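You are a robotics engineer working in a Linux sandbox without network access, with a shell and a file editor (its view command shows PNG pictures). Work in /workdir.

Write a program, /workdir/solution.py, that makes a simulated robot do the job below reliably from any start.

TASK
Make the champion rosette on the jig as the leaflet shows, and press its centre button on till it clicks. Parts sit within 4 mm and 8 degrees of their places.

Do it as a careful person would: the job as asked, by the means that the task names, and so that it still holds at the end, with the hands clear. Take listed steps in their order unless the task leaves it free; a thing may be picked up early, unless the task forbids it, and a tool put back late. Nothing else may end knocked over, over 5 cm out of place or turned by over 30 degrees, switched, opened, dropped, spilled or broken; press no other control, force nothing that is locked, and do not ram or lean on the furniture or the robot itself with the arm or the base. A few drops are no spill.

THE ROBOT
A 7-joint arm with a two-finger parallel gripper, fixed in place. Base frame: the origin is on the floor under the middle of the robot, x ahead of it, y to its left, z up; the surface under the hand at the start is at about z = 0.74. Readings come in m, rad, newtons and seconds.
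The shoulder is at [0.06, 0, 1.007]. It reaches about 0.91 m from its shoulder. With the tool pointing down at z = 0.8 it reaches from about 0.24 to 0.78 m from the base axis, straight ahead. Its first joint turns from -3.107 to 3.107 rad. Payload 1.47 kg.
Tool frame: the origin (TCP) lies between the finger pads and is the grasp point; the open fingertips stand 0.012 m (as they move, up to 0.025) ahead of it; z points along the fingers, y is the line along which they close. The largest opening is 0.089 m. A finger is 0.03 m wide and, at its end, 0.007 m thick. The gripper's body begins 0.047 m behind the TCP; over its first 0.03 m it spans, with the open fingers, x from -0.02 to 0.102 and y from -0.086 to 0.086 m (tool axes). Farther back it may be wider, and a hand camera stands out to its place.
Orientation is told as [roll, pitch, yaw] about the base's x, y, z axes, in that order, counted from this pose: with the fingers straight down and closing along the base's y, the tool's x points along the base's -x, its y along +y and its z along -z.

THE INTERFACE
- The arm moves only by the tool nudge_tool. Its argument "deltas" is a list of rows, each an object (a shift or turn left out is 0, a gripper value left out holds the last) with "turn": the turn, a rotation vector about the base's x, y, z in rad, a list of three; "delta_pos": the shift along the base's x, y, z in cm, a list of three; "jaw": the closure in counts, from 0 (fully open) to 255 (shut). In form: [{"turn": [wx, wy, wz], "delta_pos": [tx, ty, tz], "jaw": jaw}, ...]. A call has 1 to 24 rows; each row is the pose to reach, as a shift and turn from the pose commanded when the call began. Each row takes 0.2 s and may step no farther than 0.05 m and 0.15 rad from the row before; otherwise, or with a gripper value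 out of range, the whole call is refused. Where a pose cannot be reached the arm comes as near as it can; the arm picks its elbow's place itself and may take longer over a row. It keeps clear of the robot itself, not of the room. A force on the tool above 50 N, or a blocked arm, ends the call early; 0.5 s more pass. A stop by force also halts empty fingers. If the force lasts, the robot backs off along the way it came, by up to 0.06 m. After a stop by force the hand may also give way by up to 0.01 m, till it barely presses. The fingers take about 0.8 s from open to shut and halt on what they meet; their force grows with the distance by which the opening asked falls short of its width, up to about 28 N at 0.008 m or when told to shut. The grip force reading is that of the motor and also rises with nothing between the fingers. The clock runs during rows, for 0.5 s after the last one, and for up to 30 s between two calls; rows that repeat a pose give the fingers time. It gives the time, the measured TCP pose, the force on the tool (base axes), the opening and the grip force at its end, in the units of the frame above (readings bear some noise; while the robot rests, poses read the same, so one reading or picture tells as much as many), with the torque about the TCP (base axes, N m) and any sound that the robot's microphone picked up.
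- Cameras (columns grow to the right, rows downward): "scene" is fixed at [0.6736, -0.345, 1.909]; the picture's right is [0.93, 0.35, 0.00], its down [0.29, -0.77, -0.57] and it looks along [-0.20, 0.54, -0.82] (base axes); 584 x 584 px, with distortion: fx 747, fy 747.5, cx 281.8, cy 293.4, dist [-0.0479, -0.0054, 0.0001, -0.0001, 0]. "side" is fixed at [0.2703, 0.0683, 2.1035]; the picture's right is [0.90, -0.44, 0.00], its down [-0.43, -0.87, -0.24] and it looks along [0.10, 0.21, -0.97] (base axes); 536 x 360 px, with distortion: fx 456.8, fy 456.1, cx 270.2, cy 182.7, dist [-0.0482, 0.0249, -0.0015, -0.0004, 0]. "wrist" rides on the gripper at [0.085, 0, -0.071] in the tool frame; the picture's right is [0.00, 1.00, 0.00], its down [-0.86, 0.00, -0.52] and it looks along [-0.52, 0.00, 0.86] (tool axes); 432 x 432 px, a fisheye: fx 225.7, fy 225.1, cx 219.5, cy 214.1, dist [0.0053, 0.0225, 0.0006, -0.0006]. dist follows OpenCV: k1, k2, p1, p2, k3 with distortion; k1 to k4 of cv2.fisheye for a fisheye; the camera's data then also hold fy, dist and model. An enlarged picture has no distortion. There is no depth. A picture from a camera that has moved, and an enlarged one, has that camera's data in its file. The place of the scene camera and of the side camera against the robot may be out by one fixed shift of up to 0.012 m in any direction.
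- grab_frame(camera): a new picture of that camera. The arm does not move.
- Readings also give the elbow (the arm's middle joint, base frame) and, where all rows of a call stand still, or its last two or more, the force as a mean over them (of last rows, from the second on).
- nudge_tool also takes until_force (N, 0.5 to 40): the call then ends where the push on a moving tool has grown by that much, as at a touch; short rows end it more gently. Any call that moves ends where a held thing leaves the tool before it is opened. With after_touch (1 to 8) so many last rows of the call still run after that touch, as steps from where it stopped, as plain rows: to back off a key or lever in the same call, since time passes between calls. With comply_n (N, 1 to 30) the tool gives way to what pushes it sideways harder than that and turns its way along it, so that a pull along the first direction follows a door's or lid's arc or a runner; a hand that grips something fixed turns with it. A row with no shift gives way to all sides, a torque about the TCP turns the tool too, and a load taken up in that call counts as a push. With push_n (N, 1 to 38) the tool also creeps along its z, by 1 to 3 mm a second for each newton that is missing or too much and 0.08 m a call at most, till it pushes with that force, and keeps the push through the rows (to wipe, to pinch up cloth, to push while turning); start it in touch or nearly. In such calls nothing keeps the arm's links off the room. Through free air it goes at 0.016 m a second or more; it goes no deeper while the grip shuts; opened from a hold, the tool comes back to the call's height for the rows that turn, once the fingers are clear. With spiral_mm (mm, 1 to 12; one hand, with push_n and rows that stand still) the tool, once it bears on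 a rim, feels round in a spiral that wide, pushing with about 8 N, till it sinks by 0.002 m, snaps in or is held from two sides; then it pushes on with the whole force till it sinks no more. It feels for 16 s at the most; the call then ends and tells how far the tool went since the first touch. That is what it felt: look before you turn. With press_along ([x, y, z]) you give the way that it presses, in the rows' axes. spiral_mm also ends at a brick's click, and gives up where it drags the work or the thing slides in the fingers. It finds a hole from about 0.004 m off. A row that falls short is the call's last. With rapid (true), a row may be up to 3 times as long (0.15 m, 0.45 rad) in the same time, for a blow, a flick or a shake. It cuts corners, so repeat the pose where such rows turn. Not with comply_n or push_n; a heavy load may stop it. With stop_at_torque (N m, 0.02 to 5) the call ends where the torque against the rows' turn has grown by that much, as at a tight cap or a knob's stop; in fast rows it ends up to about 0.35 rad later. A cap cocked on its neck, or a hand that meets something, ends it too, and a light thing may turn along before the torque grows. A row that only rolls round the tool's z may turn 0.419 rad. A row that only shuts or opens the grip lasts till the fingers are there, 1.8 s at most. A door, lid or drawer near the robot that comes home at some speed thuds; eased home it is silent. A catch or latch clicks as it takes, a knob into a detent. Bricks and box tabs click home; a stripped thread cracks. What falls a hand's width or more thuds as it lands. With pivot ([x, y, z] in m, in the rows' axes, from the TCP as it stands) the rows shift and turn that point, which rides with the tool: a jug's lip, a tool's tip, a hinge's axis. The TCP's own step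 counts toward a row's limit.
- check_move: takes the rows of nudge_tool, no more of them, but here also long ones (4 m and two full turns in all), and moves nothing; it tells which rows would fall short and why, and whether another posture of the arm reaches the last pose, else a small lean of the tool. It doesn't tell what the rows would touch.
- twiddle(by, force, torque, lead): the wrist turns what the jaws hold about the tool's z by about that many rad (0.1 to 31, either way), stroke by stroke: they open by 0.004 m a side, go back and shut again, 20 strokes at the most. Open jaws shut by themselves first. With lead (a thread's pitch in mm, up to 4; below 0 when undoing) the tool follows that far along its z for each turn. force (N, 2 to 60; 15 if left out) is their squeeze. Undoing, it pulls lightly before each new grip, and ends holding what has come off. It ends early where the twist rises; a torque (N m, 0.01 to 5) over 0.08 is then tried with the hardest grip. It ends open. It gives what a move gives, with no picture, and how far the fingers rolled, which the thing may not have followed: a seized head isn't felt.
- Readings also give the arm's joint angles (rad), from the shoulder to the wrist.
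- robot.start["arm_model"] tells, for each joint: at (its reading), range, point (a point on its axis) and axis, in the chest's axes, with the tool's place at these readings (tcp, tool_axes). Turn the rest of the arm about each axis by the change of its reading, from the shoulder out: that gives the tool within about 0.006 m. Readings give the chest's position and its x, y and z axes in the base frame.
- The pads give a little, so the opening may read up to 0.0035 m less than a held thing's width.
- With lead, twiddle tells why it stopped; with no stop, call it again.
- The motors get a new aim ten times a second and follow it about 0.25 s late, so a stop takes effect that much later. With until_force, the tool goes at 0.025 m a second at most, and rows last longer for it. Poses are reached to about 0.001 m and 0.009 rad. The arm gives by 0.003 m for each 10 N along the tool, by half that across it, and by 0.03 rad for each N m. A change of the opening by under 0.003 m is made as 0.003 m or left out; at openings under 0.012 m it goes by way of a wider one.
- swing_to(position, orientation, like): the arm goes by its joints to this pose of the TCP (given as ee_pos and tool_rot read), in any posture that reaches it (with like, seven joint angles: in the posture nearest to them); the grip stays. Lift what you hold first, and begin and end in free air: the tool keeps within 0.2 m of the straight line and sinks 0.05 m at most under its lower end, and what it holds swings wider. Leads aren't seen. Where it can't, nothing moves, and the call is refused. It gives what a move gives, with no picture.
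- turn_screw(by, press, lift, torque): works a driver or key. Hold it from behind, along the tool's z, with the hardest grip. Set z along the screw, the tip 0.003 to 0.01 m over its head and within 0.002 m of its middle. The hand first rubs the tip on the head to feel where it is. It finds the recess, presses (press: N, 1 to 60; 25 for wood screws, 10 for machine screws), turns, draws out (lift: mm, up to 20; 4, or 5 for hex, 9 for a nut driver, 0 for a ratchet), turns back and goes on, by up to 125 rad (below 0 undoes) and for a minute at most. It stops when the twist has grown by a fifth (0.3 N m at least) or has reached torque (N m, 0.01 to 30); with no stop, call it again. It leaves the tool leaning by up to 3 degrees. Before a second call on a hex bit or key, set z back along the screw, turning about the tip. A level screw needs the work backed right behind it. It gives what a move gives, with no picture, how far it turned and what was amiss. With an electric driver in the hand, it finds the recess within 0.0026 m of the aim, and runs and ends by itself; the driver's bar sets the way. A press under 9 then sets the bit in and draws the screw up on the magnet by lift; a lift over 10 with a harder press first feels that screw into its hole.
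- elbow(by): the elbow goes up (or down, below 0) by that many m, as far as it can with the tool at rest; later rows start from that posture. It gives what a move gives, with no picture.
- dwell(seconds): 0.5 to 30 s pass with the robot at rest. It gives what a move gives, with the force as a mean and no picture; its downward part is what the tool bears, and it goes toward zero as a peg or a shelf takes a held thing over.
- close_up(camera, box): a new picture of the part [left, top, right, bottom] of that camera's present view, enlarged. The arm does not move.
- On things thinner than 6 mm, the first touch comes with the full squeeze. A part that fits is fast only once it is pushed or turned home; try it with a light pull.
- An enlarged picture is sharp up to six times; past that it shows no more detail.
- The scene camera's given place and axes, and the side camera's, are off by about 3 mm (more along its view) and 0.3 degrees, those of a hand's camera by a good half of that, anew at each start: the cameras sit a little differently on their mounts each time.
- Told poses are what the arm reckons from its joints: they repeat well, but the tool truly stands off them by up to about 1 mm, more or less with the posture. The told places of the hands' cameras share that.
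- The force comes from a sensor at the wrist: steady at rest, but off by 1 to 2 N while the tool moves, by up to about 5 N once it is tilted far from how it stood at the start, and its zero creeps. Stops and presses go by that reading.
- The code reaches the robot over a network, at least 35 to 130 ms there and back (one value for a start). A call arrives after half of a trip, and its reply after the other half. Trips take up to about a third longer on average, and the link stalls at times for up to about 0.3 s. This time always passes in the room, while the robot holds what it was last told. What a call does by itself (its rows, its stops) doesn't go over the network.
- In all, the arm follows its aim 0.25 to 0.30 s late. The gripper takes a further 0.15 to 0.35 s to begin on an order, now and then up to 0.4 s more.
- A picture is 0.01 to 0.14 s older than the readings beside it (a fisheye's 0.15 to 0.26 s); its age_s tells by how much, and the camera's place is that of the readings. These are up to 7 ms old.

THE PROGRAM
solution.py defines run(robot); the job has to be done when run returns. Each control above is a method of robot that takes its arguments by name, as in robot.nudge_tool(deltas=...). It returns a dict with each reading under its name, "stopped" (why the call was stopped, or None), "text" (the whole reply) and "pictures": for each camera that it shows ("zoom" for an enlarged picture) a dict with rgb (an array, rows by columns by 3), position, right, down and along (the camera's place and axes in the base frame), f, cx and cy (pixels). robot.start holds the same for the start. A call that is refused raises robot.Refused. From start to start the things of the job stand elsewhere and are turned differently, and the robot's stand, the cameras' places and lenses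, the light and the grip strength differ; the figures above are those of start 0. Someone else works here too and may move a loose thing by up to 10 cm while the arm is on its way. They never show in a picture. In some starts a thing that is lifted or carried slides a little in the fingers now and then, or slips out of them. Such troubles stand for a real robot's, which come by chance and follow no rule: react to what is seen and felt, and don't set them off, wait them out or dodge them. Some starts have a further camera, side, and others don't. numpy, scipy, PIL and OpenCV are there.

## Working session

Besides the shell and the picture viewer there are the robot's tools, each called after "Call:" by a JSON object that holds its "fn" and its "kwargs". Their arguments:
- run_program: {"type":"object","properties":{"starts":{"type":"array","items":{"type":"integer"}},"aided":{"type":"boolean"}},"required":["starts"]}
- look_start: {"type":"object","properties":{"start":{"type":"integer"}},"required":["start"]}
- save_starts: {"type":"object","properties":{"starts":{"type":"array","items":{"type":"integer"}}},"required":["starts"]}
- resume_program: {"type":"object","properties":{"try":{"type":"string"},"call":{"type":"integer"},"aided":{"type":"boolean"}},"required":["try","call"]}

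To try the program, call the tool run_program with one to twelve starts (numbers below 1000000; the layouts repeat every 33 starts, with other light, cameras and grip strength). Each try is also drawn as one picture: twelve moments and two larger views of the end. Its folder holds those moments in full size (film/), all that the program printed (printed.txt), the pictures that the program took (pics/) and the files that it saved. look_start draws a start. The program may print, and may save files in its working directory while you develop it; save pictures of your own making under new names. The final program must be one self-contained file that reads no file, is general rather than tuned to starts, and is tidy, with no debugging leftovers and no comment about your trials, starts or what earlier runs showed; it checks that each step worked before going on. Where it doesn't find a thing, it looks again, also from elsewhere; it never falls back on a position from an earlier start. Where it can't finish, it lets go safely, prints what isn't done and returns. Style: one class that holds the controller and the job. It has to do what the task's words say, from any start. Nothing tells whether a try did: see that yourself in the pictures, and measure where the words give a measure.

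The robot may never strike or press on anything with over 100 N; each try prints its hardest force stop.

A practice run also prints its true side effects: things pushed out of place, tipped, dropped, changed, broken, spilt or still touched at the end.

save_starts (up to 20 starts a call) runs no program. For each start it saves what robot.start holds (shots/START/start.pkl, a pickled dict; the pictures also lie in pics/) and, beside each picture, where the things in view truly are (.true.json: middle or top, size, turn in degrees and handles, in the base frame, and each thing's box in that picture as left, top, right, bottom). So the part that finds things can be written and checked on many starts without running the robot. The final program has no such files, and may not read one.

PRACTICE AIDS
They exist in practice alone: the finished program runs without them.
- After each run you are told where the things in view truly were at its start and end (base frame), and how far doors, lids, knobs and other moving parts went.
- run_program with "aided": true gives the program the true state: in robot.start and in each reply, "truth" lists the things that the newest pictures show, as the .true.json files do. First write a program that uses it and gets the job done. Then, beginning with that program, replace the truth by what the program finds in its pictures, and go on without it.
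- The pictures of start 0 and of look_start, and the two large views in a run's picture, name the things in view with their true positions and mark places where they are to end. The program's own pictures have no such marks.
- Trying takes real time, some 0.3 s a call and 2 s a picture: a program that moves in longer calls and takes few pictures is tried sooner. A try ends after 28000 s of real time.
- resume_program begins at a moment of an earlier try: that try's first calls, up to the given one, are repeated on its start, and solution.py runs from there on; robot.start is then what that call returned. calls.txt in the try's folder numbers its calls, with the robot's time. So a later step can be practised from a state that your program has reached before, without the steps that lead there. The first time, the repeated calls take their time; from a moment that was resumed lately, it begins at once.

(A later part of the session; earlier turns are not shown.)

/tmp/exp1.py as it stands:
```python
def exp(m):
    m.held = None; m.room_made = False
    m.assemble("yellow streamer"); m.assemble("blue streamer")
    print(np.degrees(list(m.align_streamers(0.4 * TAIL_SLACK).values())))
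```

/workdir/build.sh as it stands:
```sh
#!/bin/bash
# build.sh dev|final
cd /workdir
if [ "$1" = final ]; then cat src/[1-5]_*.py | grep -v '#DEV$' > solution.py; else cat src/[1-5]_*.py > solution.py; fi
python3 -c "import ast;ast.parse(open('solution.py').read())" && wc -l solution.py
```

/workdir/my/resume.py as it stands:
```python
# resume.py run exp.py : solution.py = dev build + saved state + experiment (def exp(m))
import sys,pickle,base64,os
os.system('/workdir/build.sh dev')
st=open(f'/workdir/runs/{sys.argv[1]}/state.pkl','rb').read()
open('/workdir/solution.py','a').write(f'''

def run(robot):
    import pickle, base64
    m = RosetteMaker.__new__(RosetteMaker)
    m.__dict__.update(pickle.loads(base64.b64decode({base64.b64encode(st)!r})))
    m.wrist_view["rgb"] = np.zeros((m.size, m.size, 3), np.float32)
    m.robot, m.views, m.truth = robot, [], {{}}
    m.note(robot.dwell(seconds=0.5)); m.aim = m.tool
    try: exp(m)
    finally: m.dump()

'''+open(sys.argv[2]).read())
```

Call:
{"fn": "resume_program", "kwargs": {"try": "025_start7", "call": 150, "aided": true}}

```text
start 7: the program ran to its end; ended at 312 s after 68 calls; force stops 0; side effects: none; picture: runs/027_start7/film.png
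truly, at the start (base frame, m): backing disc middle [0.07, 0.737, 0.755], turned -66.0 degrees; red streamer middle [0.19, 0.606, 0.753], turned -56.0 degrees; yellow streamer middle [0.159, 0.652, 0.753], turned -56.0 degrees; blue streamer middle [0.22, 0.56, 0.753], turned -56.0 degrees; blue frill middle [0.626, 0.422, 0.749], turned -153.0 degrees; red frill middle [0.723, 0.246, 0.748], turned 43.0 degrees; yellow frill middle [0.526, 0.315, 0.746], turned 66.0 degrees; centre button middle [0.446, 0.2, 0.747], turned 38.0 degrees; streamer rest middle [0.185, 0.603, 0.746], turned -56.0 degrees
truly, at the end (base frame, m): backing disc middle [0.431, 0.502, 0.768], turned -117.0 degrees; red streamer middle [0.369, 0.472, 0.757], turned -64.0 degrees; yellow streamer middle [0.401, 0.44, 0.758], turned -26.0 degrees; blue streamer middle [0.381, 0.455, 0.759], turned -46.0 degrees; blue frill middle [0.626, 0.422, 0.749], turned -153.0 degrees; red frill middle [0.723, 0.246, 0.748], turned 43.0 degrees; yellow frill middle [0.526, 0.315, 0.746], turned 66.0 degrees; centre button middle [0.446, 0.2, 0.747], turned 38.0 degrees; streamer rest middle [0.214, 0.632, 0.746], turned -49.0 degrees
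Trying the blue streamer again: the blue streamer is not in the fingers.
[ 1.4 -1.3 -1.6]
```

```bash
cd /workdir && grep -v "  fit\|  tilted" runs/027_start7/log.txt | cut -c1-220 | head -70; python3 my/resume.py 025_start19 /tmp/exp1.py
```

```text
[217.3] yellow streamer spotted 0.922 [335.32 650.01 752.  ]
[222.3]  near yellow streamer [0.93] [-5.1  -2.28 -0.  ]
[222.3]   measure yellow streamer  {'centre': [0.286, 0.594, 0.754], 'yaw': -40.0, 'tilt': 6, 'foot_top_z': [0.75, 0.757]}
[237.1]  flat 5.336 0.2 0.111
[242.3]  take gap 24.7 4.4 [-2.7, 0.2, 6.7] lean 23.648 turn -23.049
[242.3]   measure yellow streamer held {'centre': [0.284, 0.598, 0.754], 'yaw': -39.0, 'tilt': 5, 'foot_top_z': [0.752, 0.757]}
[247.3]   measure yellow streamer held {'centre': [0.4, 0.439, 0.802], 'yaw': -24.0, 'tilt': 5, 'foot_top_z': [0.8, 0.805]}
[249.4]   measure yellow streamer held {'centre': [0.4, 0.437, 0.788], 'yaw': -24.0, 'tilt': 5, 'foot_top_z': [0.786, 0.791]}
[253.9]   tap yellow streamer [ 0.48 -0.41 -4.58] [0.1, 0.1, -0.1] False [-0.99 -1.11  0.  ]
[253.9]   measure yellow streamer held {'centre': [0.401, 0.438, 0.78], 'yaw': -24.0, 'tilt': 4, 'foot_top_z': [0.776, 0.785]}
[253.9]   STARTED yellow streamer 0
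[258.8]   lowered [-0.44  0.71 12.83  0.52  0.1  -0.03] [0.5, 0.1, 1.5] True
[261.8]   measure yellow streamer  {'centre': [0.401, 0.439, 0.758], 'yaw': -26.0, 'tilt': 1, 'foot_top_z': [0.756, 0.76]}
[261.8]  PLACE yellow streamer [-0.38 -0.35 -0.04 -0.   -0.01 -1.35]
[261.8] blue streamer spotted 0.783 [307.95 638.51 752.  ]
[267.4]  near blue streamer [0.85] [-0.07 -0.3  -0.  ]
[267.4]   measure blue streamer  {'centre': [0.255, 0.593, 0.753], 'yaw': -50.0, 'tilt': 0, 'foot_top_z': [0.752, 0.753]}
[277.4] EXTRA {'stopped': 'stopped in row 3: the held thing left the tool; the commanded pose is now the measured one'}
[277.4]  take gap 33.6 0.1 [0.1, 0.0, 0.0] lean 0.181 turn -31.584
[277.4]   measure blue streamer held {'centre': [0.255, 0.593, 0.753], 'yaw': -49.0, 'tilt': 0, 'foot_top_z': [0.752, 0.754]}
[277.4] SETBACK blue streamer the blue streamer is not in the fingers
[280.9]   measure blue streamer  {'centre': [0.255, 0.593, 0.753], 'yaw': -50.0, 'tilt': 0, 'foot_top_z': [0.752, 0.753]}
[280.9]  PLACE blue streamer [  8.11 183.67  -7.35   0.     0.01  -4.63]
[283.0]   measure yellow streamer  {'centre': [0.401, 0.439, 0.758], 'yaw': -26.0, 'tilt': 1, 'foot_top_z': [0.756, 0.76]}
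[283.0]  PLACE yellow streamer [-0.99 -0.72 -0.05 -0.   -0.02 -1.4 ]
[292.6]  take gap 25.2 2.5 [0.4, 0.5, 2.1] lean 0.0 turn -31.759
[292.6]   measure blue streamer held {'centre': [0.255, 0.594, 0.753], 'yaw': -50.0, 'tilt': 0, 'foot_top_z': [0.752, 0.753]}
[296.8]   measure blue streamer held {'centre': [0.381, 0.453, 0.804], 'yaw': -47.0, 'tilt': 0, 'foot_top_z': [0.804, 0.805]}
[299.0]   measure blue streamer held {'centre': [0.381, 0.453, 0.788], 'yaw': -47.0, 'tilt': 0, 'foot_top_z': [0.787, 0.789]}
[303.9]   tap blue streamer [-0.2  -0.33 -5.03] [0.2, 0.2, -0.1] False [-0.81 -0.2   0.  ]
[303.9]   measure blue streamer held {'centre': [0.381, 0.453, 0.78], 'yaw': -47.0, 'tilt': 1, 'foot_top_z': [0.778, 0.782]}
[303.9]   STARTED blue streamer 0
[306.7]   lowered [ 0.11  0.44  6.63  0.12 -0.12 -0.12] [0.0, 0.0, 0.1] False
[309.9]   measure blue streamer  {'centre': [0.381, 0.455, 0.759], 'yaw': -46.0, 'tilt': 2, 'foot_top_z': [0.756, 0.762]}
[309.9]  PLACE blue streamer [ 0.17  0.31 -0.03 -0.   -0.01 -1.51]
[311.7]  TAIL red streamer 0.674 0.0 1.4
[311.7]  TAIL yellow streamer 0.816 0.0 -1.3
[311.7]  TAIL blue streamer 0.634 0.0 -1.6
1381 solution.py
```

Call:
{"fn": "resume_program", "kwargs": {"try": "025_start19", "call": 190, "aided": true}}

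```text
start 19: the program crashed; ended at 423 s after 108 calls; force stops 0; side effects: none; picture: runs/028_start19/film.png
truly, at the start (base frame, m): backing disc middle [0.87, 0.148, 0.755], turned 127.0 degrees; red streamer middle [0.59, 0.19, 0.753], turned -90.0 degrees; yellow streamer middle [0.59, 0.245, 0.753], turned -90.0 degrees; blue streamer middle [0.59, 0.135, 0.753], turned -90.0 degrees; blue frill middle [0.688, -0.282, 0.749], turned -146.0 degrees; red frill middle [0.739, -0.477, 0.748], turned 41.0 degrees; yellow frill middle [0.53, -0.251, 0.746], turned 50.0 degrees; centre button middle [0.492, -0.138, 0.747], turned -57.0 degrees; streamer rest middle [0.584, 0.19, 0.746], turned -90.0 degrees
truly, at the end (base frame, m): backing disc middle [0.709, -0.05, 0.768], turned 132.0 degrees; red streamer middle [0.645, -0.026, 0.757], turned -110.0 degrees; yellow streamer middle [0.664, 0.093, 0.748], turned -81.0 degrees; blue streamer middle [0.642, 0.137, 0.753], turned -88.0 degrees; blue frill middle [0.688, -0.282, 0.749], turned -146.0 degrees; red frill middle [0.739, -0.477, 0.748], turned 41.0 degrees; yellow frill middle [0.53, -0.251, 0.746], turned 50.0 degrees; centre button middle [0.492, -0.138, 0.747], turned -57.0 degrees; rosette leaflet middle [0.939, -0.144, 0.873], turned -96.0 degrees; streamer rest middle [0.635, 0.191, 0.746], turned -88.0 degrees
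Trying the yellow streamer again: the fingers met something above the yellow streamer.
Trying the yellow streamer again: the fingers met something above the yellow streamer.
Trying the yellow streamer again: the fingers met something above the yellow streamer.
Trying the yellow streamer again: the fingers met something above the yellow streamer.
Trying the yellow streamer again: the fingers met something above the yellow streamer.
Trying the yellow streamer again: the fingers met something above the yellow streamer.
Trying the yellow streamer again: the fingers met something above the yellow streamer.
Trying the yellow streamer again: the fingers met something above the yellow streamer.
Trying the yellow streamer again: the fingers met something above the yellow streamer.
Trying the yellow streamer again: the fingers met something above the yellow streamer.
Trying the yellow streamer again: the fingers met something above the yellow streamer.
Traceback (most recent call last):
  File "solution.py", line 1391, in run
    try: exp(m)
         ~~~^^^
  File "solution.py", line 1396, in exp
    m.assemble("yellow streamer"); m.assemble("blue streamer")
    ~~~~~~~~~~^^^^^^^^^^^^^^^^^^^
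  File "solution.py", line 1258, in assemble
    raise RuntimeError(f"the {name} could not be brought to its place")
RuntimeError: the yellow streamer could not be brought to its place
```

```bash
cd /workdir && cat runs/028_start19/log.txt | cut -c1-220 | head -30; sed -n 1,40p runs/028_start19/calls.txt | cut -c1-200; cat runs/025_start19/printed.txt | head -20
```

```text
[270.2] yellow streamer spotted 0.937 [733.19 107.24 751.7 ]
[275.0]  near yellow streamer [0.81] [-1.07  0.02  0.  ]
[275.0]   measure yellow streamer  {'centre': [0.664, 0.093, 0.748], 'yaw': -81.0, 'tilt': 29, 'foot_top_z': [0.74, 0.756]}
[275.0]   fit 0.346 [-0.18 -2.76 -0.08 -0.   -0.   -1.5 ] 0.689 [ -1.81   1.38 -21.58]
[275.0]   tilted 0.938 [ 1.13 -0.08 14.67 28.09  0.11  0.08]
[275.0]   fit 0.346 [-0.18 -2.76 -0.08 -0.   -0.   -1.5 ] 0.689 [ -1.81   1.38 -21.58]
[275.0]   tilted 0.938 [ 1.13 -0.08 14.67 28.09  0.11  0.08]
[275.0]   fit 0.574 [-0.05 -2.36 -0.06  0.   -0.01  0.08] 0.689 [-0.68  0.94 -9.67]
[275.0]   tilted 0.938 [ 1.24 -0.08 14.76 28.1   0.1   0.08]
[275.0]   fit 0.344 [-0.22 -3.03 -0.07 -0.   -0.    0.91] 0.677 [ -2.36   1.8  -28.56]
[275.0]   tilted 0.938 [ 1.01 -0.08 14.65 28.09  0.11  0.08]
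[275.0]   fit 0.556 [-0.09 -2.63 -0.05 -0.   -0.    0.5 ] 0.677 [ -1.05   1.27 -15.71]
[275.0]   tilted 0.938 [ 1.   -0.08 14.77 28.08  0.1   0.08]
[275.0]   fit 0.268 [-0.22 -3.14 -0.04 -0.   -0.    1.43] 0.683 [ -3.35   2.01 -37.53]
[275.0]   tilted 0.938 [ 1.02 -0.07 14.59 28.1   0.11  0.08]
[286.5]  ROOM [0.3, -0.1, 0.3] None
[290.0]   measure yellow streamer  {'centre': [0.664, 0.093, 0.748], 'yaw': -81.0, 'tilt': 28, 'foot_top_z': [0.74, 0.756]}
[290.0]   fit 0.252 [ 4.84  0.69  0.    0.    0.   -0.22] 0.262 [-3.31  7.01  8.81]
[290.0]   tilted 0.373 [-11.06  21.87  35.26  22.56  23.04 -28.49]
[290.0]  near yellow streamer [0.61 0.7  0.55 0.66 0.47] [ 2.43 -4.49  0.  ]
[290.0] yellow streamer spotted 0.698 [733.96 101.25 739.7 ]
[294.5]  near yellow streamer [0.82] [-1.26  3.46 12.  ]
[294.5]   measure yellow streamer  {'centre': [0.664, 0.093, 0.748], 'yaw': -81.0, 'tilt': 28, 'foot_top_z': [0.74, 0.756]}
[294.5]   fit 0.386 [-0.04 -1.22 -0.12 -0.   -0.   -0.95] 0.677 [ -1.78   1.94 -16.52]
[294.5]   tilted 0.944 [ 1.04 -0.46  9.65 26.99  0.1   0.1 ]
[294.5]   fit 0.386 [-0.04 -1.22 -0.12 -0.   -0.   -0.95] 0.677 [ -1.78   1.94 -16.52]
[294.5]   tilted 0.944 [ 1.04 -0.46  9.65 26.99  0.1   0.1 ]
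[294.5]   fit 0.622 [ 0.26 -0.28 -0.14 -0.   -0.02  0.24] 0.683 [-0.56  0.64 -4.57]
[294.5]   tilted 0.944 [ 0.53  0.18  5.22 27.05  0.19  0.41]
[294.5]   fit 0.351 [-0.09 -1.55 -0.08 -0.   -0.    1.05] 0.695 [ -2.52   2.59 -23.51]
1 0.1 s grab_frame
2 0.2 s grab_frame
3 3.9 s swing_to
4 4.0 s grab_frame
5 14.7 s nudge_tool
6 15.9 s nudge_tool
7 18.8 s nudge_tool
8 20.0 s nudge_tool
9 21.2 s nudge_tool
10 21.3 s close_up
11 22.9 s nudge_tool
12 23.0 s close_up
13 26.3 s nudge_tool
14 26.3 s close_up
15 29.6 s nudge_tool
16 29.7 s close_up
17 32.9 s nudge_tool
18 33.1 s close_up
19 36.4 s nudge_tool
20 36.5 s close_up
21 38.3 s nudge_tool
22 38.3 s close_up
23 38.4 s close_up
24 38.6 s grab_frame
25 38.6 s grab_frame
26 42.1 s nudge_tool
27 42.1 s grab_frame
28 42.2 s close_up
29 44.0 s nudge_tool
30 46.2 s nudge_tool
31 49.4 s nudge_tool
32 51.2 s nudge_tool
33 51.3 s close_up
34 53.4 s nudge_tool
35 55.8 s nudge_tool
36 55.9 s close_up
37 57.8 s nudge_tool
38 59.0 s nudge_tool
39 59.1 s close_up
40 59.2 s grab_frame
Not done: the yellow streamer could not be brought to its place; the yellow streamer is not on; the blue streamer is not on; the blue frill is not on; the red frill is not on; the yellow frill is not on; the centre button is not on; the centre button is not pressed home.
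```

View /workdir/runs/028_start19/film.png

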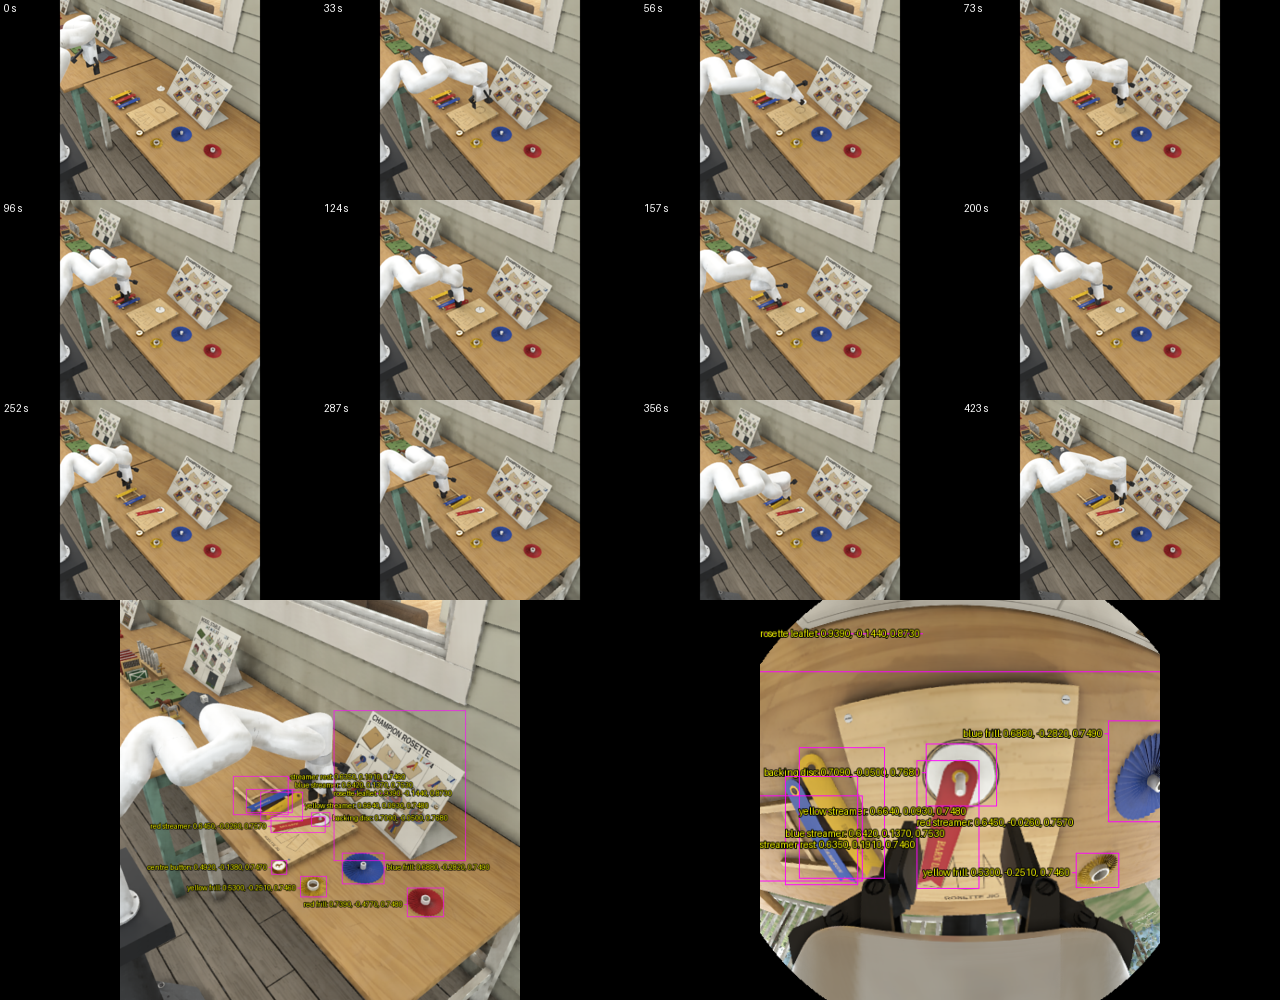

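```bash
cd /workdir && grep -n "blue streamer spotted" runs/025_start22/log.txt | head -3; awk '/blue streamer spotted/{f=1} f' runs/025_start22/log.txt | cut -c1-200 | head -90; cat runs/025_start22/printed.txt
```

```text
252:[384.8] blue streamer spotted 0.507 [181.38 362.81 751.7 ]
268:[407.5] blue streamer spotted 0.502 [181.3  362.79 751.7 ]
284:[433.4] blue streamer spotted 0.502 [181.33 362.85 751.7 ]
[384.8] blue streamer spotted 0.507 [181.38 362.81 751.7 ]
[392.4]  near blue streamer [0.53 0.53 0.49 0.54 0.44] [125.8   71.68  -6.  ]
[400.9]  near blue streamer [0.49 0.5  0.46 0.5  0.41] [-11.    -3.17  -0.  ]
[400.9]   measure blue streamer  {'centre': [0.257, 0.401, 0.757], 'yaw': -64.0, 'tilt': 0, 'foot_top_z': [0.756, 0.758]}
[400.9]   fit 0.145 [-7.02 -6.69  0.05 -0.    0.01 -3.26] 0.358 [ 2.89 -2.14  9.57]
[400.9]   tilted 0.267 [  6.79   2.69  -1.49 -37.18  12.95   5.05]
[400.9]   fit 0.195 [-8.73 -6.59  0.06 -0.    0.01 -3.69] 0.358 [ 2.97 -2.05  3.38]
[400.9]   tilted 0.285 [ -3.48   1.21  -1.18 -25.74   5.84   1.62]
[400.9]   fit 0.152 [-2.57 -6.98  0.03 -0.    0.   -2.62] 0.253 [ 3.82 -0.11 16.57]
[400.9]   tilted 0.312 [ -2.29  -1.96   0.61 -14.    -0.18  -1.27]
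[400.9]   fit 0.238 [-5.88 -8.85 -0.12  0.   -0.01 -5.16] 0.345 [-1.13 -0.   -3.28]
[400.9]   tilted 0.275 [  7.16   2.7   -0.77 -37.49  12.83   5.04]
[400.9]   fit 0.145 [-7.02 -6.69  0.05 -0.    0.01 -3.26] 0.358 [ 2.89 -2.14  9.57]
[400.9]   tilted 0.267 [  6.79   2.69  -1.49 -37.19  12.95   5.05]
[400.9]   fit 0.299 [  3.05 -10.23   0.    -0.    -0.    -5.14] 0.379 [ -1.05   0.55 -12.33]
[400.9]   tilted 0.401 [-0.97  0.66 -3.4  11.83 -1.    0.06]
[407.5] blue streamer spotted 0.502 [181.3  362.79 751.7 ]
[417.1]  near blue streamer [0.52 0.53 0.49 0.53 0.44] [125.67  72.04  -6.  ]
[425.9]  near blue streamer [0.5  0.5  0.46 0.5  0.41] [-11.17  -3.75  -0.  ]
[425.9]   measure blue streamer  {'centre': [0.257, 0.401, 0.757], 'yaw': -64.0, 'tilt': 0, 'foot_top_z': [0.756, 0.758]}
[425.9]   fit 0.13 [-3.82 -7.72  0.08 -0.    0.01 -3.79] 0.232 [ 5.81  0.88 11.63]
[425.9]   tilted 0.312 [ -6.28  -1.43  -1.76 -19.84   2.29  -0.76]
[425.9]   fit 0.193 [-8.18 -6.64  0.05 -0.    0.   -3.78] 0.356 [ 2.84 -1.95  3.54]
[425.9]   tilted 0.29 [  7.5    2.77  -0.4  -38.15  13.42   5.34]
[425.9]   fit 0.139 [-2.   -6.9   0.04 -0.    0.   -2.68] 0.238 [ 5.11 -0.15 16.83]
[425.9]   tilted 0.299 [ -6.49  -1.46  -0.58 -19.83   2.01  -0.85]
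[425.9]   fit 0.238 [-5.74 -8.76 -0.12  0.   -0.01 -5.14] 0.356 [-0.94 -0.02 -3.28]
[425.9]   tilted 0.305 [ 10.28   3.26  14.06 -45.03  10.01   4.69]
[425.9]   fit 0.13 [-3.82 -7.72  0.08 -0.    0.01 -3.79] 0.232 [ 5.81  0.88 11.63]
[425.9]   tilted 0.312 [ -6.28  -1.43  -1.76 -19.84   2.29  -0.76]
[425.9]   fit 0.286 [  3.44 -10.19   0.01  -0.    -0.    -5.14] 0.386 [ -1.17   0.55 -12.3 ]
[425.9]   tilted 0.288 [  7.68   3.05   1.96 -40.52  11.91   5.06]
[433.4] blue streamer spotted 0.502 [181.33 362.85 751.7 ]
[444.6]  near blue streamer [0.53 0.53 0.49 0.54 0.44] [125.68  72.02  -6.  ]
[453.2]  near blue streamer [0.49 0.5  0.46 0.5  0.41] [-11.28  -3.83  -0.  ]
[453.2]   measure blue streamer  {'centre': [0.257, 0.401, 0.757], 'yaw': -64.0, 'tilt': 0, 'foot_top_z': [0.756, 0.758]}
[453.2]   fit 0.15 [-6.8  -6.78  0.05 -0.    0.01 -3.29] 0.349 [ 2.8  -2.09  9.32]
[453.2]   tilted 0.288 [  7.23   2.76  -0.14 -38.24  13.36   5.31]
[453.2]   fit 0.367 [-7.21 -8.8   0.19 -0.    0.02 -5.06] 0.347 [4.47 0.03 3.14]
[453.2]   tilted 0.242 [  4.79   1.1   -0.49 -23.51   6.17   1.42]
[453.2]   fit 0.133 [-2.42 -7.02  0.03 -0.    0.   -2.73] 0.232 [ 5.6  -0.23 17.48]
[453.2]   tilted 0.312 [ -6.37  -1.42  -0.89 -20.24   1.84  -0.8 ]
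[453.2]   fit 0.223 [-5.8  -8.9  -0.13  0.   -0.01 -5.23] 0.347 [ 1.66 -0.   -3.43]
[453.2]   tilted 0.271 [ 11.12   2.29  -1.6  -34.94  10.4    3.77]
[453.2]   fit 0.15 [-6.8  -6.78  0.05 -0.    0.01 -3.29] 0.349 [ 2.8  -2.09  9.32]
[453.2]   tilted 0.288 [  7.23   2.76  -0.14 -38.24  13.36   5.31]
[453.2]   fit 0.184 [ 3.08 -8.75  0.02  0.   -0.   -4.25] 0.386 [ -1.04  -1.   -12.37]
[453.2]   tilted 0.336 [ 10.75   4.2   43.02 -56.05   0.36   0.3 ]
[459.4] blue streamer spotted 0.502 [181.37 362.83 751.7 ]
[468.2]  near blue streamer [0.52 0.53 0.49 0.53 0.44] [125.74  72.16  -6.  ]
[476.9]  near blue streamer [0.49 0.5  0.46 0.5  0.41] [-11.51  -4.11  -0.  ]
[476.9]   measure blue streamer  {'centre': [0.257, 0.401, 0.757], 'yaw': -64.0, 'tilt': 0, 'foot_top_z': [0.756, 0.758]}
[476.9]   fit 0.149 [-4.63 -6.94  0.05 -0.    0.01 -3.35] 0.26 [ 5.45 -0.01 10.23]
[476.9]   tilted 0.238 [  7.66  -0.56  -2.66 -31.04   8.02   1.27]
[476.9]   fit 0.255 [-6.91 -8.76  0.08 -0.    0.01 -5.18] 0.347 [ 4.3  -0.06  3.37]
[476.9]   tilted 0.264 [ 13.48   1.12  -5.22 -23.11   5.81   1.46]
[476.9]   fit 0.135 [-7.96 -6.67  0.03 -0.    0.   -2.77] 0.351 [ 4.06 -2.17 15.32]
[476.9]   tilted 0.282 [ -2.09   1.15  -2.22 -24.9    5.96   1.59]
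[476.9]   fit 0.238 [-5.64 -8.96 -0.1   0.   -0.01 -5.24] 0.369 [-1.49  0.01 -3.33]
[476.9]   tilted 0.285 [  7.74   2.73  -0.25 -38.07  12.69   5.01]
[476.9]   fit 0.149 [-4.63 -6.94  0.05 -0.    0.01 -3.35] 0.26 [ 5.45 -0.01 10.23]
[476.9]   tilted 0.238 [  7.66  -0.56  -2.66 -31.04   8.02   1.27]
[476.9]   fit 0.183 [-6.58 -6.69 -0.03  0.   -0.   -3.44] 0.367 [  0.88  -2.23 -12.39]
[476.9]   tilted 0.287 [ 13.26   0.44  -0.57 -17.01   1.33   0.26]
[484.7] blue streamer spotted 0.359 [619.79 340.79 751.7 ]
[496.1]  near blue streamer [0.33 0.36 0.31 0.34 0.3 ] [  5.13  38.36 -12.  ]
[501.8]  near blue streamer [0.33 0.36 0.31 0.35 0.29] [-5.52  6.5   0.  ]
[501.8]   measure blue streamer  {'centre': [0.257, 0.401, 0.757], 'yaw': -64.0, 'tilt': 0, 'foot_top_z': [0.756, 0.758]}
[501.8]   fit 0.108 [ 0.73 -2.7  -0.   -0.   -0.   -1.73] 0.114 [ 1.79  2.11 15.11]
[501.8]   tilted 0.13 [ 1.94  2.03 15.67 -0.23 -4.42  0.25]
[501.8]   fit 0.111 [ 0.81 -1.09  0.01 -0.    0.   -1.79] 0.109 [ 1.76  0.73 11.53]
[501.8]   tilted 0.116 [ 2.1   1.01 13.99 -0.54 -6.11  0.34]
[501.8]   fit 0.108 [ 0.73 -2.7  -0.   -0.   -0.   -1.73] 0.114 [ 1.79  2.11 15.11]
[501.8]   tilted 0.13 [ 1.94  2.03 15.67 -0.23 -4.42  0.25]
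[501.8]   fit 0.114 [ 0.95 -0.13 -0.   -0.   -0.   -1.01] 0.102 [1.15 0.41 7.52]
[501.8]   tilted 0.115 [ 1.41  0.37  9.06 -0.36 -8.83  0.21]
[501.8]   fit 0.11 [ 0.54 -1.31  0.   -0.    0.   -1.51] 0.114 [ 2.73  0.5  16.99]
[501.8]   tilted 0.128 [ 2.43  1.65 17.17 -0.01 -5.89  0.95]
[501.8]   fit 0.103 [ 1.15  0.81  0.    0.   -0.    0.19] 0.109 [ 0.48 -1.29  0.39]
[501.8]   tilted 0.101 [ 0.64 -0.44  2.63 -0.32 -7.74 -1.32]
[509.5] blue streamer spotted 0.498 [181.22 362.86 751.7 ]
[521.3]  near blue streamer [0.52 0.54 0.49 0.54 0.44] [128.57  74.03 -12.  ]
[530.0]  near blue streamer [0.49 0.5  0.46 0.5  0.4 ] [-14.51  -6.16   6.  ]
[530.0]   measure blue streamer  {'centre': [0.257, 0.401, 0.757], 'yaw': -64.0, 'tilt': 0, 'foot_top_z': [0.756, 0.758]}
[530.0]   fit 0.149 [-3.6  -7.57  0.06 -0.    0.01 -3.58] 0.247 [4.08 0.76 9.85]
[530.0]   tilted 0.276 [  6.42   0.65   2.09 -40.28  13.     4.04]
[530.0]   fit 0.195 [-8.28 -6.57  0.05 -0.    0.01 -3.67] 0.369 [ 2.98 -2.05  3.45]
[530.0]   tilted 0.326 [ 11.2    3.44  18.32 -46.96   7.37   3.6 ]
[530.0]   fit 0.165 [-1.16 -6.94  0.02 -0.    0.   -2.72] 0.267 [ 3.17 -0.2  16.7 ]
[530.0]   tilted 0.262 [  6.88   0.27   0.75 -37.01  10.12   2.6 ]
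Not done: the blue streamer was not found lying right side up and within reach; the blue streamer is not on; the blue frill is not on; the red frill is not on; the yellow frill is not on; the centre button is not on; the centre button is not pressed home.
```

```bash
cd /workdir; sed -n 150,252p runs/025_start22/log.txt | grep -v "  fit\|  tilted" | cut -c1-200
```

```text
[229.3]  PLACE backing disc [ -0.03   0.07  -0.04  -0.03  -0.01 -62.43]
[239.6]  take gap 25.2 4.6 [0.5, -0.1, -0.3] lean 0.256 turn -34.629
[239.6]   measure red streamer held {'centre': [0.22, 0.542, 0.754], 'yaw': -51.0, 'tilt': 0, 'foot_top_z': [0.753, 0.755]}
[244.0]   measure red streamer held {'centre': [0.334, 0.437, 0.806], 'yaw': -65.0, 'tilt': 0, 'foot_top_z': [0.804, 0.807]}
[246.3]   measure red streamer held {'centre': [0.334, 0.437, 0.79], 'yaw': -65.0, 'tilt': 0, 'foot_top_z': [0.789, 0.791]}
[250.9]   tap red streamer [ 0.7   0.23 -4.35] [0.1, -0.2, 0.0] True [ 0.31 -0.8  -0.  ]
[250.9]   measure red streamer held {'centre': [0.334, 0.438, 0.78], 'yaw': -65.0, 'tilt': 0, 'foot_top_z': [0.779, 0.782]}
[250.9]   STARTED red streamer 0
[253.8]   lowered [-0.    0.2   9.41 -0.17 -0.01  0.13] [0.1, -0.1, 0.0] False
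[257.0]   measure red streamer  {'centre': [0.334, 0.437, 0.758], 'yaw': -65.0, 'tilt': 0, 'foot_top_z': [0.757, 0.759]}
[257.0]  PLACE red streamer [ 0.27  0.19  0.05 -0.    0.01  0.28]
[257.0] yellow streamer spotted 0.939 [143.65 618.28 751.7 ]
[262.9]  near yellow streamer [0.95] [ 5.64 -0.64  0.  ]
[262.9]   measure yellow streamer  {'centre': [0.09, 0.579, 0.753], 'yaw': -58.0, 'tilt': 0, 'foot_top_z': [0.752, 0.753]}
[272.2]  take gap 25.2 3.7 [0.1, 0.5, 1.3] lean 0.256 turn -54.948
[272.2]   measure yellow streamer held {'centre': [0.09, 0.58, 0.753], 'yaw': -58.0, 'tilt': 0, 'foot_top_z': [0.752, 0.754]}
[274.5] DROP yellow streamer 6 13
[277.8]   measure yellow streamer held {'centre': [0.282, 0.486, 0.757], 'yaw': -37.0, 'tilt': 3, 'foot_top_z': [0.755, 0.759]}
[277.8] SETBACK yellow streamer the yellow streamer is not in the fingers
[281.2]   measure yellow streamer  {'centre': [0.282, 0.486, 0.757], 'yaw': -37.0, 'tilt': 3, 'foot_top_z': [0.755, 0.759]}
[281.2]  near yellow streamer [0.96] [-73.12  75.05 -50.61]
[281.2] yellow streamer spotted 0.955 [322.92 542.06 751.7 ]
[283.8]  near yellow streamer [0.96] [ 0.35 -1.93  0.  ]
[283.8]   measure yellow streamer  {'centre': [0.282, 0.486, 0.757], 'yaw': -37.0, 'tilt': 3, 'foot_top_z': [0.755, 0.759]}
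[283.8]  PLACE yellow streamer [ 37.18  96.6   -1.94   0.     0.04 -12.46]
[286.4]   measure red streamer  {'centre': [0.334, 0.437, 0.758], 'yaw': -65.0, 'tilt': 0, 'foot_top_z': [0.757, 0.759]}
[286.4]  PLACE red streamer [-0.69 -0.37  0.05  0.    0.01  0.16]
[293.2]  flat 4.472
[298.0] EXTRA {'stopped': 'stopped in row 7: the held thing left the tool; the commanded pose is now the measured one'}
[298.0]  take gap 22.8 14.3 [1.3, -0.3, 1.4] lean 20.283 turn -12.931
[298.0]   measure yellow streamer held {'centre': [0.282, 0.487, 0.757], 'yaw': -38.0, 'tilt': 3, 'foot_top_z': [0.755, 0.759]}
[298.0] SETBACK yellow streamer the yellow streamer is not in the fingers
[301.2]   measure yellow streamer  {'centre': [0.286, 0.482, 0.757], 'yaw': -35.0, 'tilt': 3, 'foot_top_z': [0.755, 0.759]}
[301.2]  PLACE yellow streamer [36.01 94.11 -1.76  0.    0.05 -9.75]
[303.2]   measure red streamer  {'centre': [0.335, 0.435, 0.758], 'yaw': -62.0, 'tilt': 0, 'foot_top_z': [0.757, 0.759]}
[303.2]  PLACE red streamer [0.27 0.06 0.03 0.   0.01 2.95]
[310.0]  flat 4.177
[315.4] EXTRA {'stopped': 'stopped in row 7: the held thing left the tool; the commanded pose is now the measured one'}
[315.4]  take gap 24.5 0.1 [0.4, -0.1, 1.0] lean 20.283 turn -9.608
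[315.4]   measure yellow streamer held {'centre': [0.287, 0.482, 0.757], 'yaw': -32.0, 'tilt': 1, 'foot_top_z': [0.756, 0.759]}
[315.4] SETBACK yellow streamer the yellow streamer is not in the fingers
[319.0]   measure yellow streamer  {'centre': [0.285, 0.482, 0.757], 'yaw': -32.0, 'tilt': 3, 'foot_top_z': [0.755, 0.76]}
[319.0]  PLACE yellow streamer [36.54 99.53 -2.23  0.    0.07 -6.85]
[320.9]   measure red streamer  {'centre': [0.336, 0.434, 0.758], 'yaw': -61.0, 'tilt': 1, 'foot_top_z': [0.756, 0.76]}
[320.9]  PLACE red streamer [0.02 0.79 0.   0.01 0.02 4.22]
[327.7]  flat 4.522
[332.3]  take gap 24.8 4.5 [1.4, -2.5, 7.7] lean 20.285 turn -6.735
[332.3]   measure yellow streamer held {'centre': [0.286, 0.483, 0.757], 'yaw': -33.0, 'tilt': 2, 'foot_top_z': [0.755, 0.759]}
[337.2]   measure yellow streamer held {'centre': [0.372, 0.402, 0.806], 'yaw': -21.0, 'tilt': 2, 'foot_top_z': [0.804, 0.808]}
[339.5]   measure yellow streamer held {'centre': [0.372, 0.402, 0.79], 'yaw': -21.0, 'tilt': 2, 'foot_top_z': [0.788, 0.792]}
[344.2]   tap yellow streamer [ 0.44 -0.38 -4.49] [0.9, -0.4, 0.6] False [ 0.62 -0.85 -0.  ]
[344.2]   measure yellow streamer held {'centre': [0.372, 0.403, 0.779], 'yaw': -21.0, 'tilt': 3, 'foot_top_z': [0.775, 0.784]}
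[344.2]   STARTED yellow streamer 0
[349.3]   lowered [ 0.64  0.15 10.48 -0.11 -0.05  0.01] [0.7, -0.3, 1.0] True
[352.4]   measure yellow streamer  {'centre': [0.366, 0.404, 0.758], 'yaw': -26.0, 'tilt': 3, 'foot_top_z': [0.756, 0.761]}
[352.4]  PLACE yellow streamer [ 0.27 -0.17 -0.04 -0.   -0.01 -0.92]
[354.4]   measure red streamer  {'centre': [0.335, 0.434, 0.758], 'yaw': -62.0, 'tilt': 1, 'foot_top_z': [0.756, 0.761]}
[354.4]  PLACE red streamer [ 0.14 -0.19  0.    0.01  0.02  3.62]
[361.5]  flat 2.627
[366.1]  take gap 29.9 28.0 [0.3, -2.4, 6.7] lean 20.512 turn 11.026
[366.1]   measure yellow streamer held {'centre': [0.367, 0.405, 0.758], 'yaw': -26.0, 'tilt': 2, 'foot_top_z': [0.756, 0.76]}
[370.7]   measure yellow streamer held {'centre': [0.371, 0.402, 0.805], 'yaw': -21.0, 'tilt': 2, 'foot_top_z': [0.803, 0.807]}
[373.0]   measure yellow streamer held {'centre': [0.371, 0.402, 0.789], 'yaw': -21.0, 'tilt': 2, 'foot_top_z': [0.787, 0.791]}
[377.7]   tap yellow streamer [-0.23  0.48 -4.86] [0.7, -0.5, 0.5] False [-0.52  0.11 -0.  ]
[377.7]   measure yellow streamer held {'centre': [0.371, 0.402, 0.78], 'yaw': -21.0, 'tilt': 2, 'foot_top_z': [0.778, 0.781]}
[377.7]   STARTED yellow streamer 0
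[381.4]   lowered [-0.26 -0.15  2.17  0.22  0.36  0.03] [0.8, -0.4, 0.7] False
[384.8]   measure yellow streamer  {'centre': [0.376, 0.399, 0.758], 'yaw': -17.0, 'tilt': 2, 'foot_top_z': [0.756, 0.76]}
[384.8]  PLACE yellow streamer [-0.59 -0.35 -0.04  0.   -0.01  7.96]
[384.8] blue streamer spotted 0.507 [181.38 362.81 751.7 ]
```

```bash
cd /workdir && sed -n 1,150p runs/025_start22/log.txt | grep -v "  fit\|  tilted" | awk '/red streamer spotted/{f=1} f' | cut -c1-200
```

```text
[88.3] red streamer spotted 0.901 [181.34 574.41 751.7 ]
[94.2]  near red streamer [0.88] [ 3.12 -2.75  0.  ]
[94.2]   measure red streamer  {'centre': [0.125, 0.534, 0.753], 'yaw': -58.0, 'tilt': 0, 'foot_top_z': [0.752, 0.753]}
[103.5]  take gap 23.5 4.7 [-0.4, 0.8, 1.4] lean 0.0 turn -50.833
[103.5]   measure red streamer held {'centre': [0.125, 0.534, 0.753], 'yaw': -58.0, 'tilt': 0, 'foot_top_z': [0.752, 0.754]}
[105.8] DROP red streamer 2 9
[108.3]   measure red streamer held {'centre': [0.227, 0.501, 0.752], 'yaw': -61.0, 'tilt': 13, 'foot_top_z': [0.739, 0.765]}
[108.3] SETBACK red streamer the red streamer is not in the fingers
[111.7]   measure red streamer  {'centre': [0.227, 0.501, 0.752], 'yaw': -61.0, 'tilt': 13, 'foot_top_z': [0.739, 0.765]}
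[111.7]  near red streamer [0.48 0.47 0.45 0.47 0.41] [-224.6    13.06  -51.57]
[111.7] red streamer spotted 0.475 [171.93 479.65 751.7 ]
[120.4]  near red streamer [0.81] [106.    52.19   0.  ]
[126.2]  near red streamer [0.86] [7.17 4.22 0.  ]
[126.2]   measure red streamer  {'centre': [0.227, 0.501, 0.752], 'yaw': -61.0, 'tilt': 13, 'foot_top_z': [0.739, 0.765]}
[126.2]  PLACE red streamer [-70.74 109.27 -14.45  10.44   7.49   4.57]
[129.1]   measure backing disc  {'centre': [0.396, 0.466, 0.768], 'yaw': -63.0, 'tilt': 0, 'foot_top_z': [0.753, 0.783]}
[129.1]  PLACE backing disc [  0.24  -0.5    0.01  -0.01  -0.   -62.43]
[138.1] EXTRA {'stopped': 'stopped in row 1: the held thing left the tool; the commanded pose is now the measured one'}
[138.1]  take gap 25.2 0.0 [0.8, -0.6, 0.7] lean 13.47 turn -41.113
[138.1]   measure red streamer held {'centre': [0.225, 0.507, 0.752], 'yaw': -58.0, 'tilt': 7, 'foot_top_z': [0.741, 0.763]}
[138.1] SETBACK red streamer the red streamer is not in the fingers
[141.7]   measure red streamer  {'centre': [0.224, 0.514, 0.754], 'yaw': -49.0, 'tilt': 10, 'foot_top_z': [0.744, 0.763]}
[141.7]  near red streamer [0.86] [-10.39  17.72  -0.12]
[141.7] red streamer spotted 0.862 [276.54 559.95 751.7 ]
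[144.3]  near red streamer [0.85] [-1.53  1.02  0.  ]
[144.3]   measure red streamer  {'centre': [0.224, 0.514, 0.754], 'yaw': -49.0, 'tilt': 10, 'foot_top_z': [0.744, 0.763]}
[144.3]  PLACE red streamer [-70.01 136.5   -9.64   7.85   5.94  16.7 ]
[147.3]   measure backing disc  {'centre': [0.396, 0.466, 0.768], 'yaw': -63.0, 'tilt': 0, 'foot_top_z': [0.753, 0.783]}
[147.3]  PLACE backing disc [  0.07  -0.37  -0.01  -0.01  -0.01 -62.43]
[157.5] EXTRA {'stopped': 'stopped in row 3: the held thing left the tool; the commanded pose is now the measured one'}
[157.5]  take gap 21.8 4.0 [1.3, -1.5, 4.2] lean 9.604 turn -29.67
[157.5]   measure red streamer held {'centre': [0.222, 0.519, 0.754], 'yaw': -46.0, 'tilt': 6, 'foot_top_z': [0.746, 0.763]}
[157.5] SETBACK red streamer the red streamer is not in the fingers
[161.1]   measure red streamer  {'centre': [0.212, 0.529, 0.754], 'yaw': -47.0, 'tilt': 0, 'foot_top_z': [0.753, 0.755]}
[161.1]  near red streamer [0.84] [-12.14  15.26   5.64]
[161.1] red streamer spotted 0.84 [262.78 576.21 751.7 ]
[163.3]  near red streamer [0.86] [-0.14  0.72  0.  ]
[163.3]   measure red streamer  {'centre': [0.212, 0.529, 0.754], 'yaw': -47.0, 'tilt': 0, 'foot_top_z': [0.753, 0.755]}
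[163.3]  PLACE red streamer [-74.85 155.32  -3.94  -0.     0.01  17.8 ]
[166.2]   measure backing disc  {'centre': [0.396, 0.466, 0.768], 'yaw': -63.0, 'tilt': 0, 'foot_top_z': [0.753, 0.783]}
[166.2]  PLACE backing disc [ -0.12  -0.72   0.02  -0.02  -0.01 -62.43]
[181.0]  flat 0.609
[185.8] EXTRA {'stopped': 'stopped in row 8: the held thing left the tool; the commanded pose is now the measured one'}
[185.8]  take gap 22.8 12.4 [-0.2, 0.3, 1.5] lean 20.111 turn -31.054
[185.8]   measure red streamer held {'centre': [0.217, 0.536, 0.763], 'yaw': -45.0, 'tilt': 17, 'foot_top_z': [0.738, 0.788]}
[185.8] SETBACK red streamer the red streamer is not in the fingers
[189.1]   measure red streamer  {'centre': [0.216, 0.537, 0.754], 'yaw': -50.0, 'tilt': 0, 'foot_top_z': [0.753, 0.755]}
[189.1]  PLACE red streamer [-66.21 157.4   -3.55  -0.01   0.02  14.62]
[191.5]   measure backing disc  {'centre': [0.396, 0.466, 0.768], 'yaw': -63.0, 'tilt': 0, 'foot_top_z': [0.753, 0.783]}
[191.5]  PLACE backing disc [  0.05   0.35   0.01  -0.02  -0.01 -62.43]
[201.6]  take gap 24.8 9.2 [0.4, -0.2, 0.1] lean 0.128 turn -34.202
[201.6]   measure red streamer held {'centre': [0.223, 0.543, 0.758], 'yaw': -49.0, 'tilt': 13, 'foot_top_z': [0.739, 0.778]}
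[203.3] EXTRA {'stopped': 'stopped in row 5: the held thing left the tool; the commanded pose is now the measured one'}
[204.6] SETBACK red streamer the red streamer did not come up with the hand
[207.5]   measure red streamer  {'centre': [0.221, 0.542, 0.754], 'yaw': -51.0, 'tilt': 0, 'foot_top_z': [0.753, 0.755]}
[207.5]  near red streamer [0.87] [  5.09   4.46 -50.59]
[207.5] red streamer spotted 0.871 [274.32 586.14 751.7 ]
[209.7]  near red streamer [0.86] [0.47 0.41 0.  ]
[209.7]   measure red streamer  {'centre': [0.221, 0.542, 0.754], 'yaw': -51.0, 'tilt': 0, 'foot_top_z': [0.753, 0.755]}
[209.7]  PLACE red streamer [-59.96 159.26  -3.93  -0.     0.01  13.9 ]
[212.6]   measure backing disc  {'centre': [0.396, 0.466, 0.768], 'yaw': -63.0, 'tilt': 0, 'foot_top_z': [0.753, 0.783]}
[212.6]  PLACE backing disc [ -0.05   0.05  -0.02  -0.02  -0.01 -62.43]
[223.6] EXTRA {'stopped': 'stopped in row 3: the held thing left the tool; the commanded pose is now the measured one'}
[223.6]  take gap 26.9 8.1 [0.2, -0.2, 0.1] lean 0.172 turn -34.713
[223.6]   measure red streamer held {'centre': [0.221, 0.542, 0.754], 'yaw': -51.0, 'tilt': 1, 'foot_top_z': [0.751, 0.757]}
[223.6] SETBACK red streamer the red streamer is not in the fingers
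[227.0]   measure red streamer  {'centre': [0.221, 0.542, 0.754], 'yaw': -51.0, 'tilt': 0, 'foot_top_z': [0.753, 0.755]}
[227.0]  PLACE red streamer [-60.44 158.93  -5.31  -0.01   0.06  13.82]
[229.3]   measure backing disc  {'centre': [0.396, 0.466, 0.768], 'yaw': -63.0, 'tilt': 0, 'foot_top_z': [0.753, 0.783]}
```

```bash
cd /workdir && ./build.sh dev && rm -rf /tmp/src_028 && cp -r src /tmp/src_028
```

```text
1381 solution.py
```

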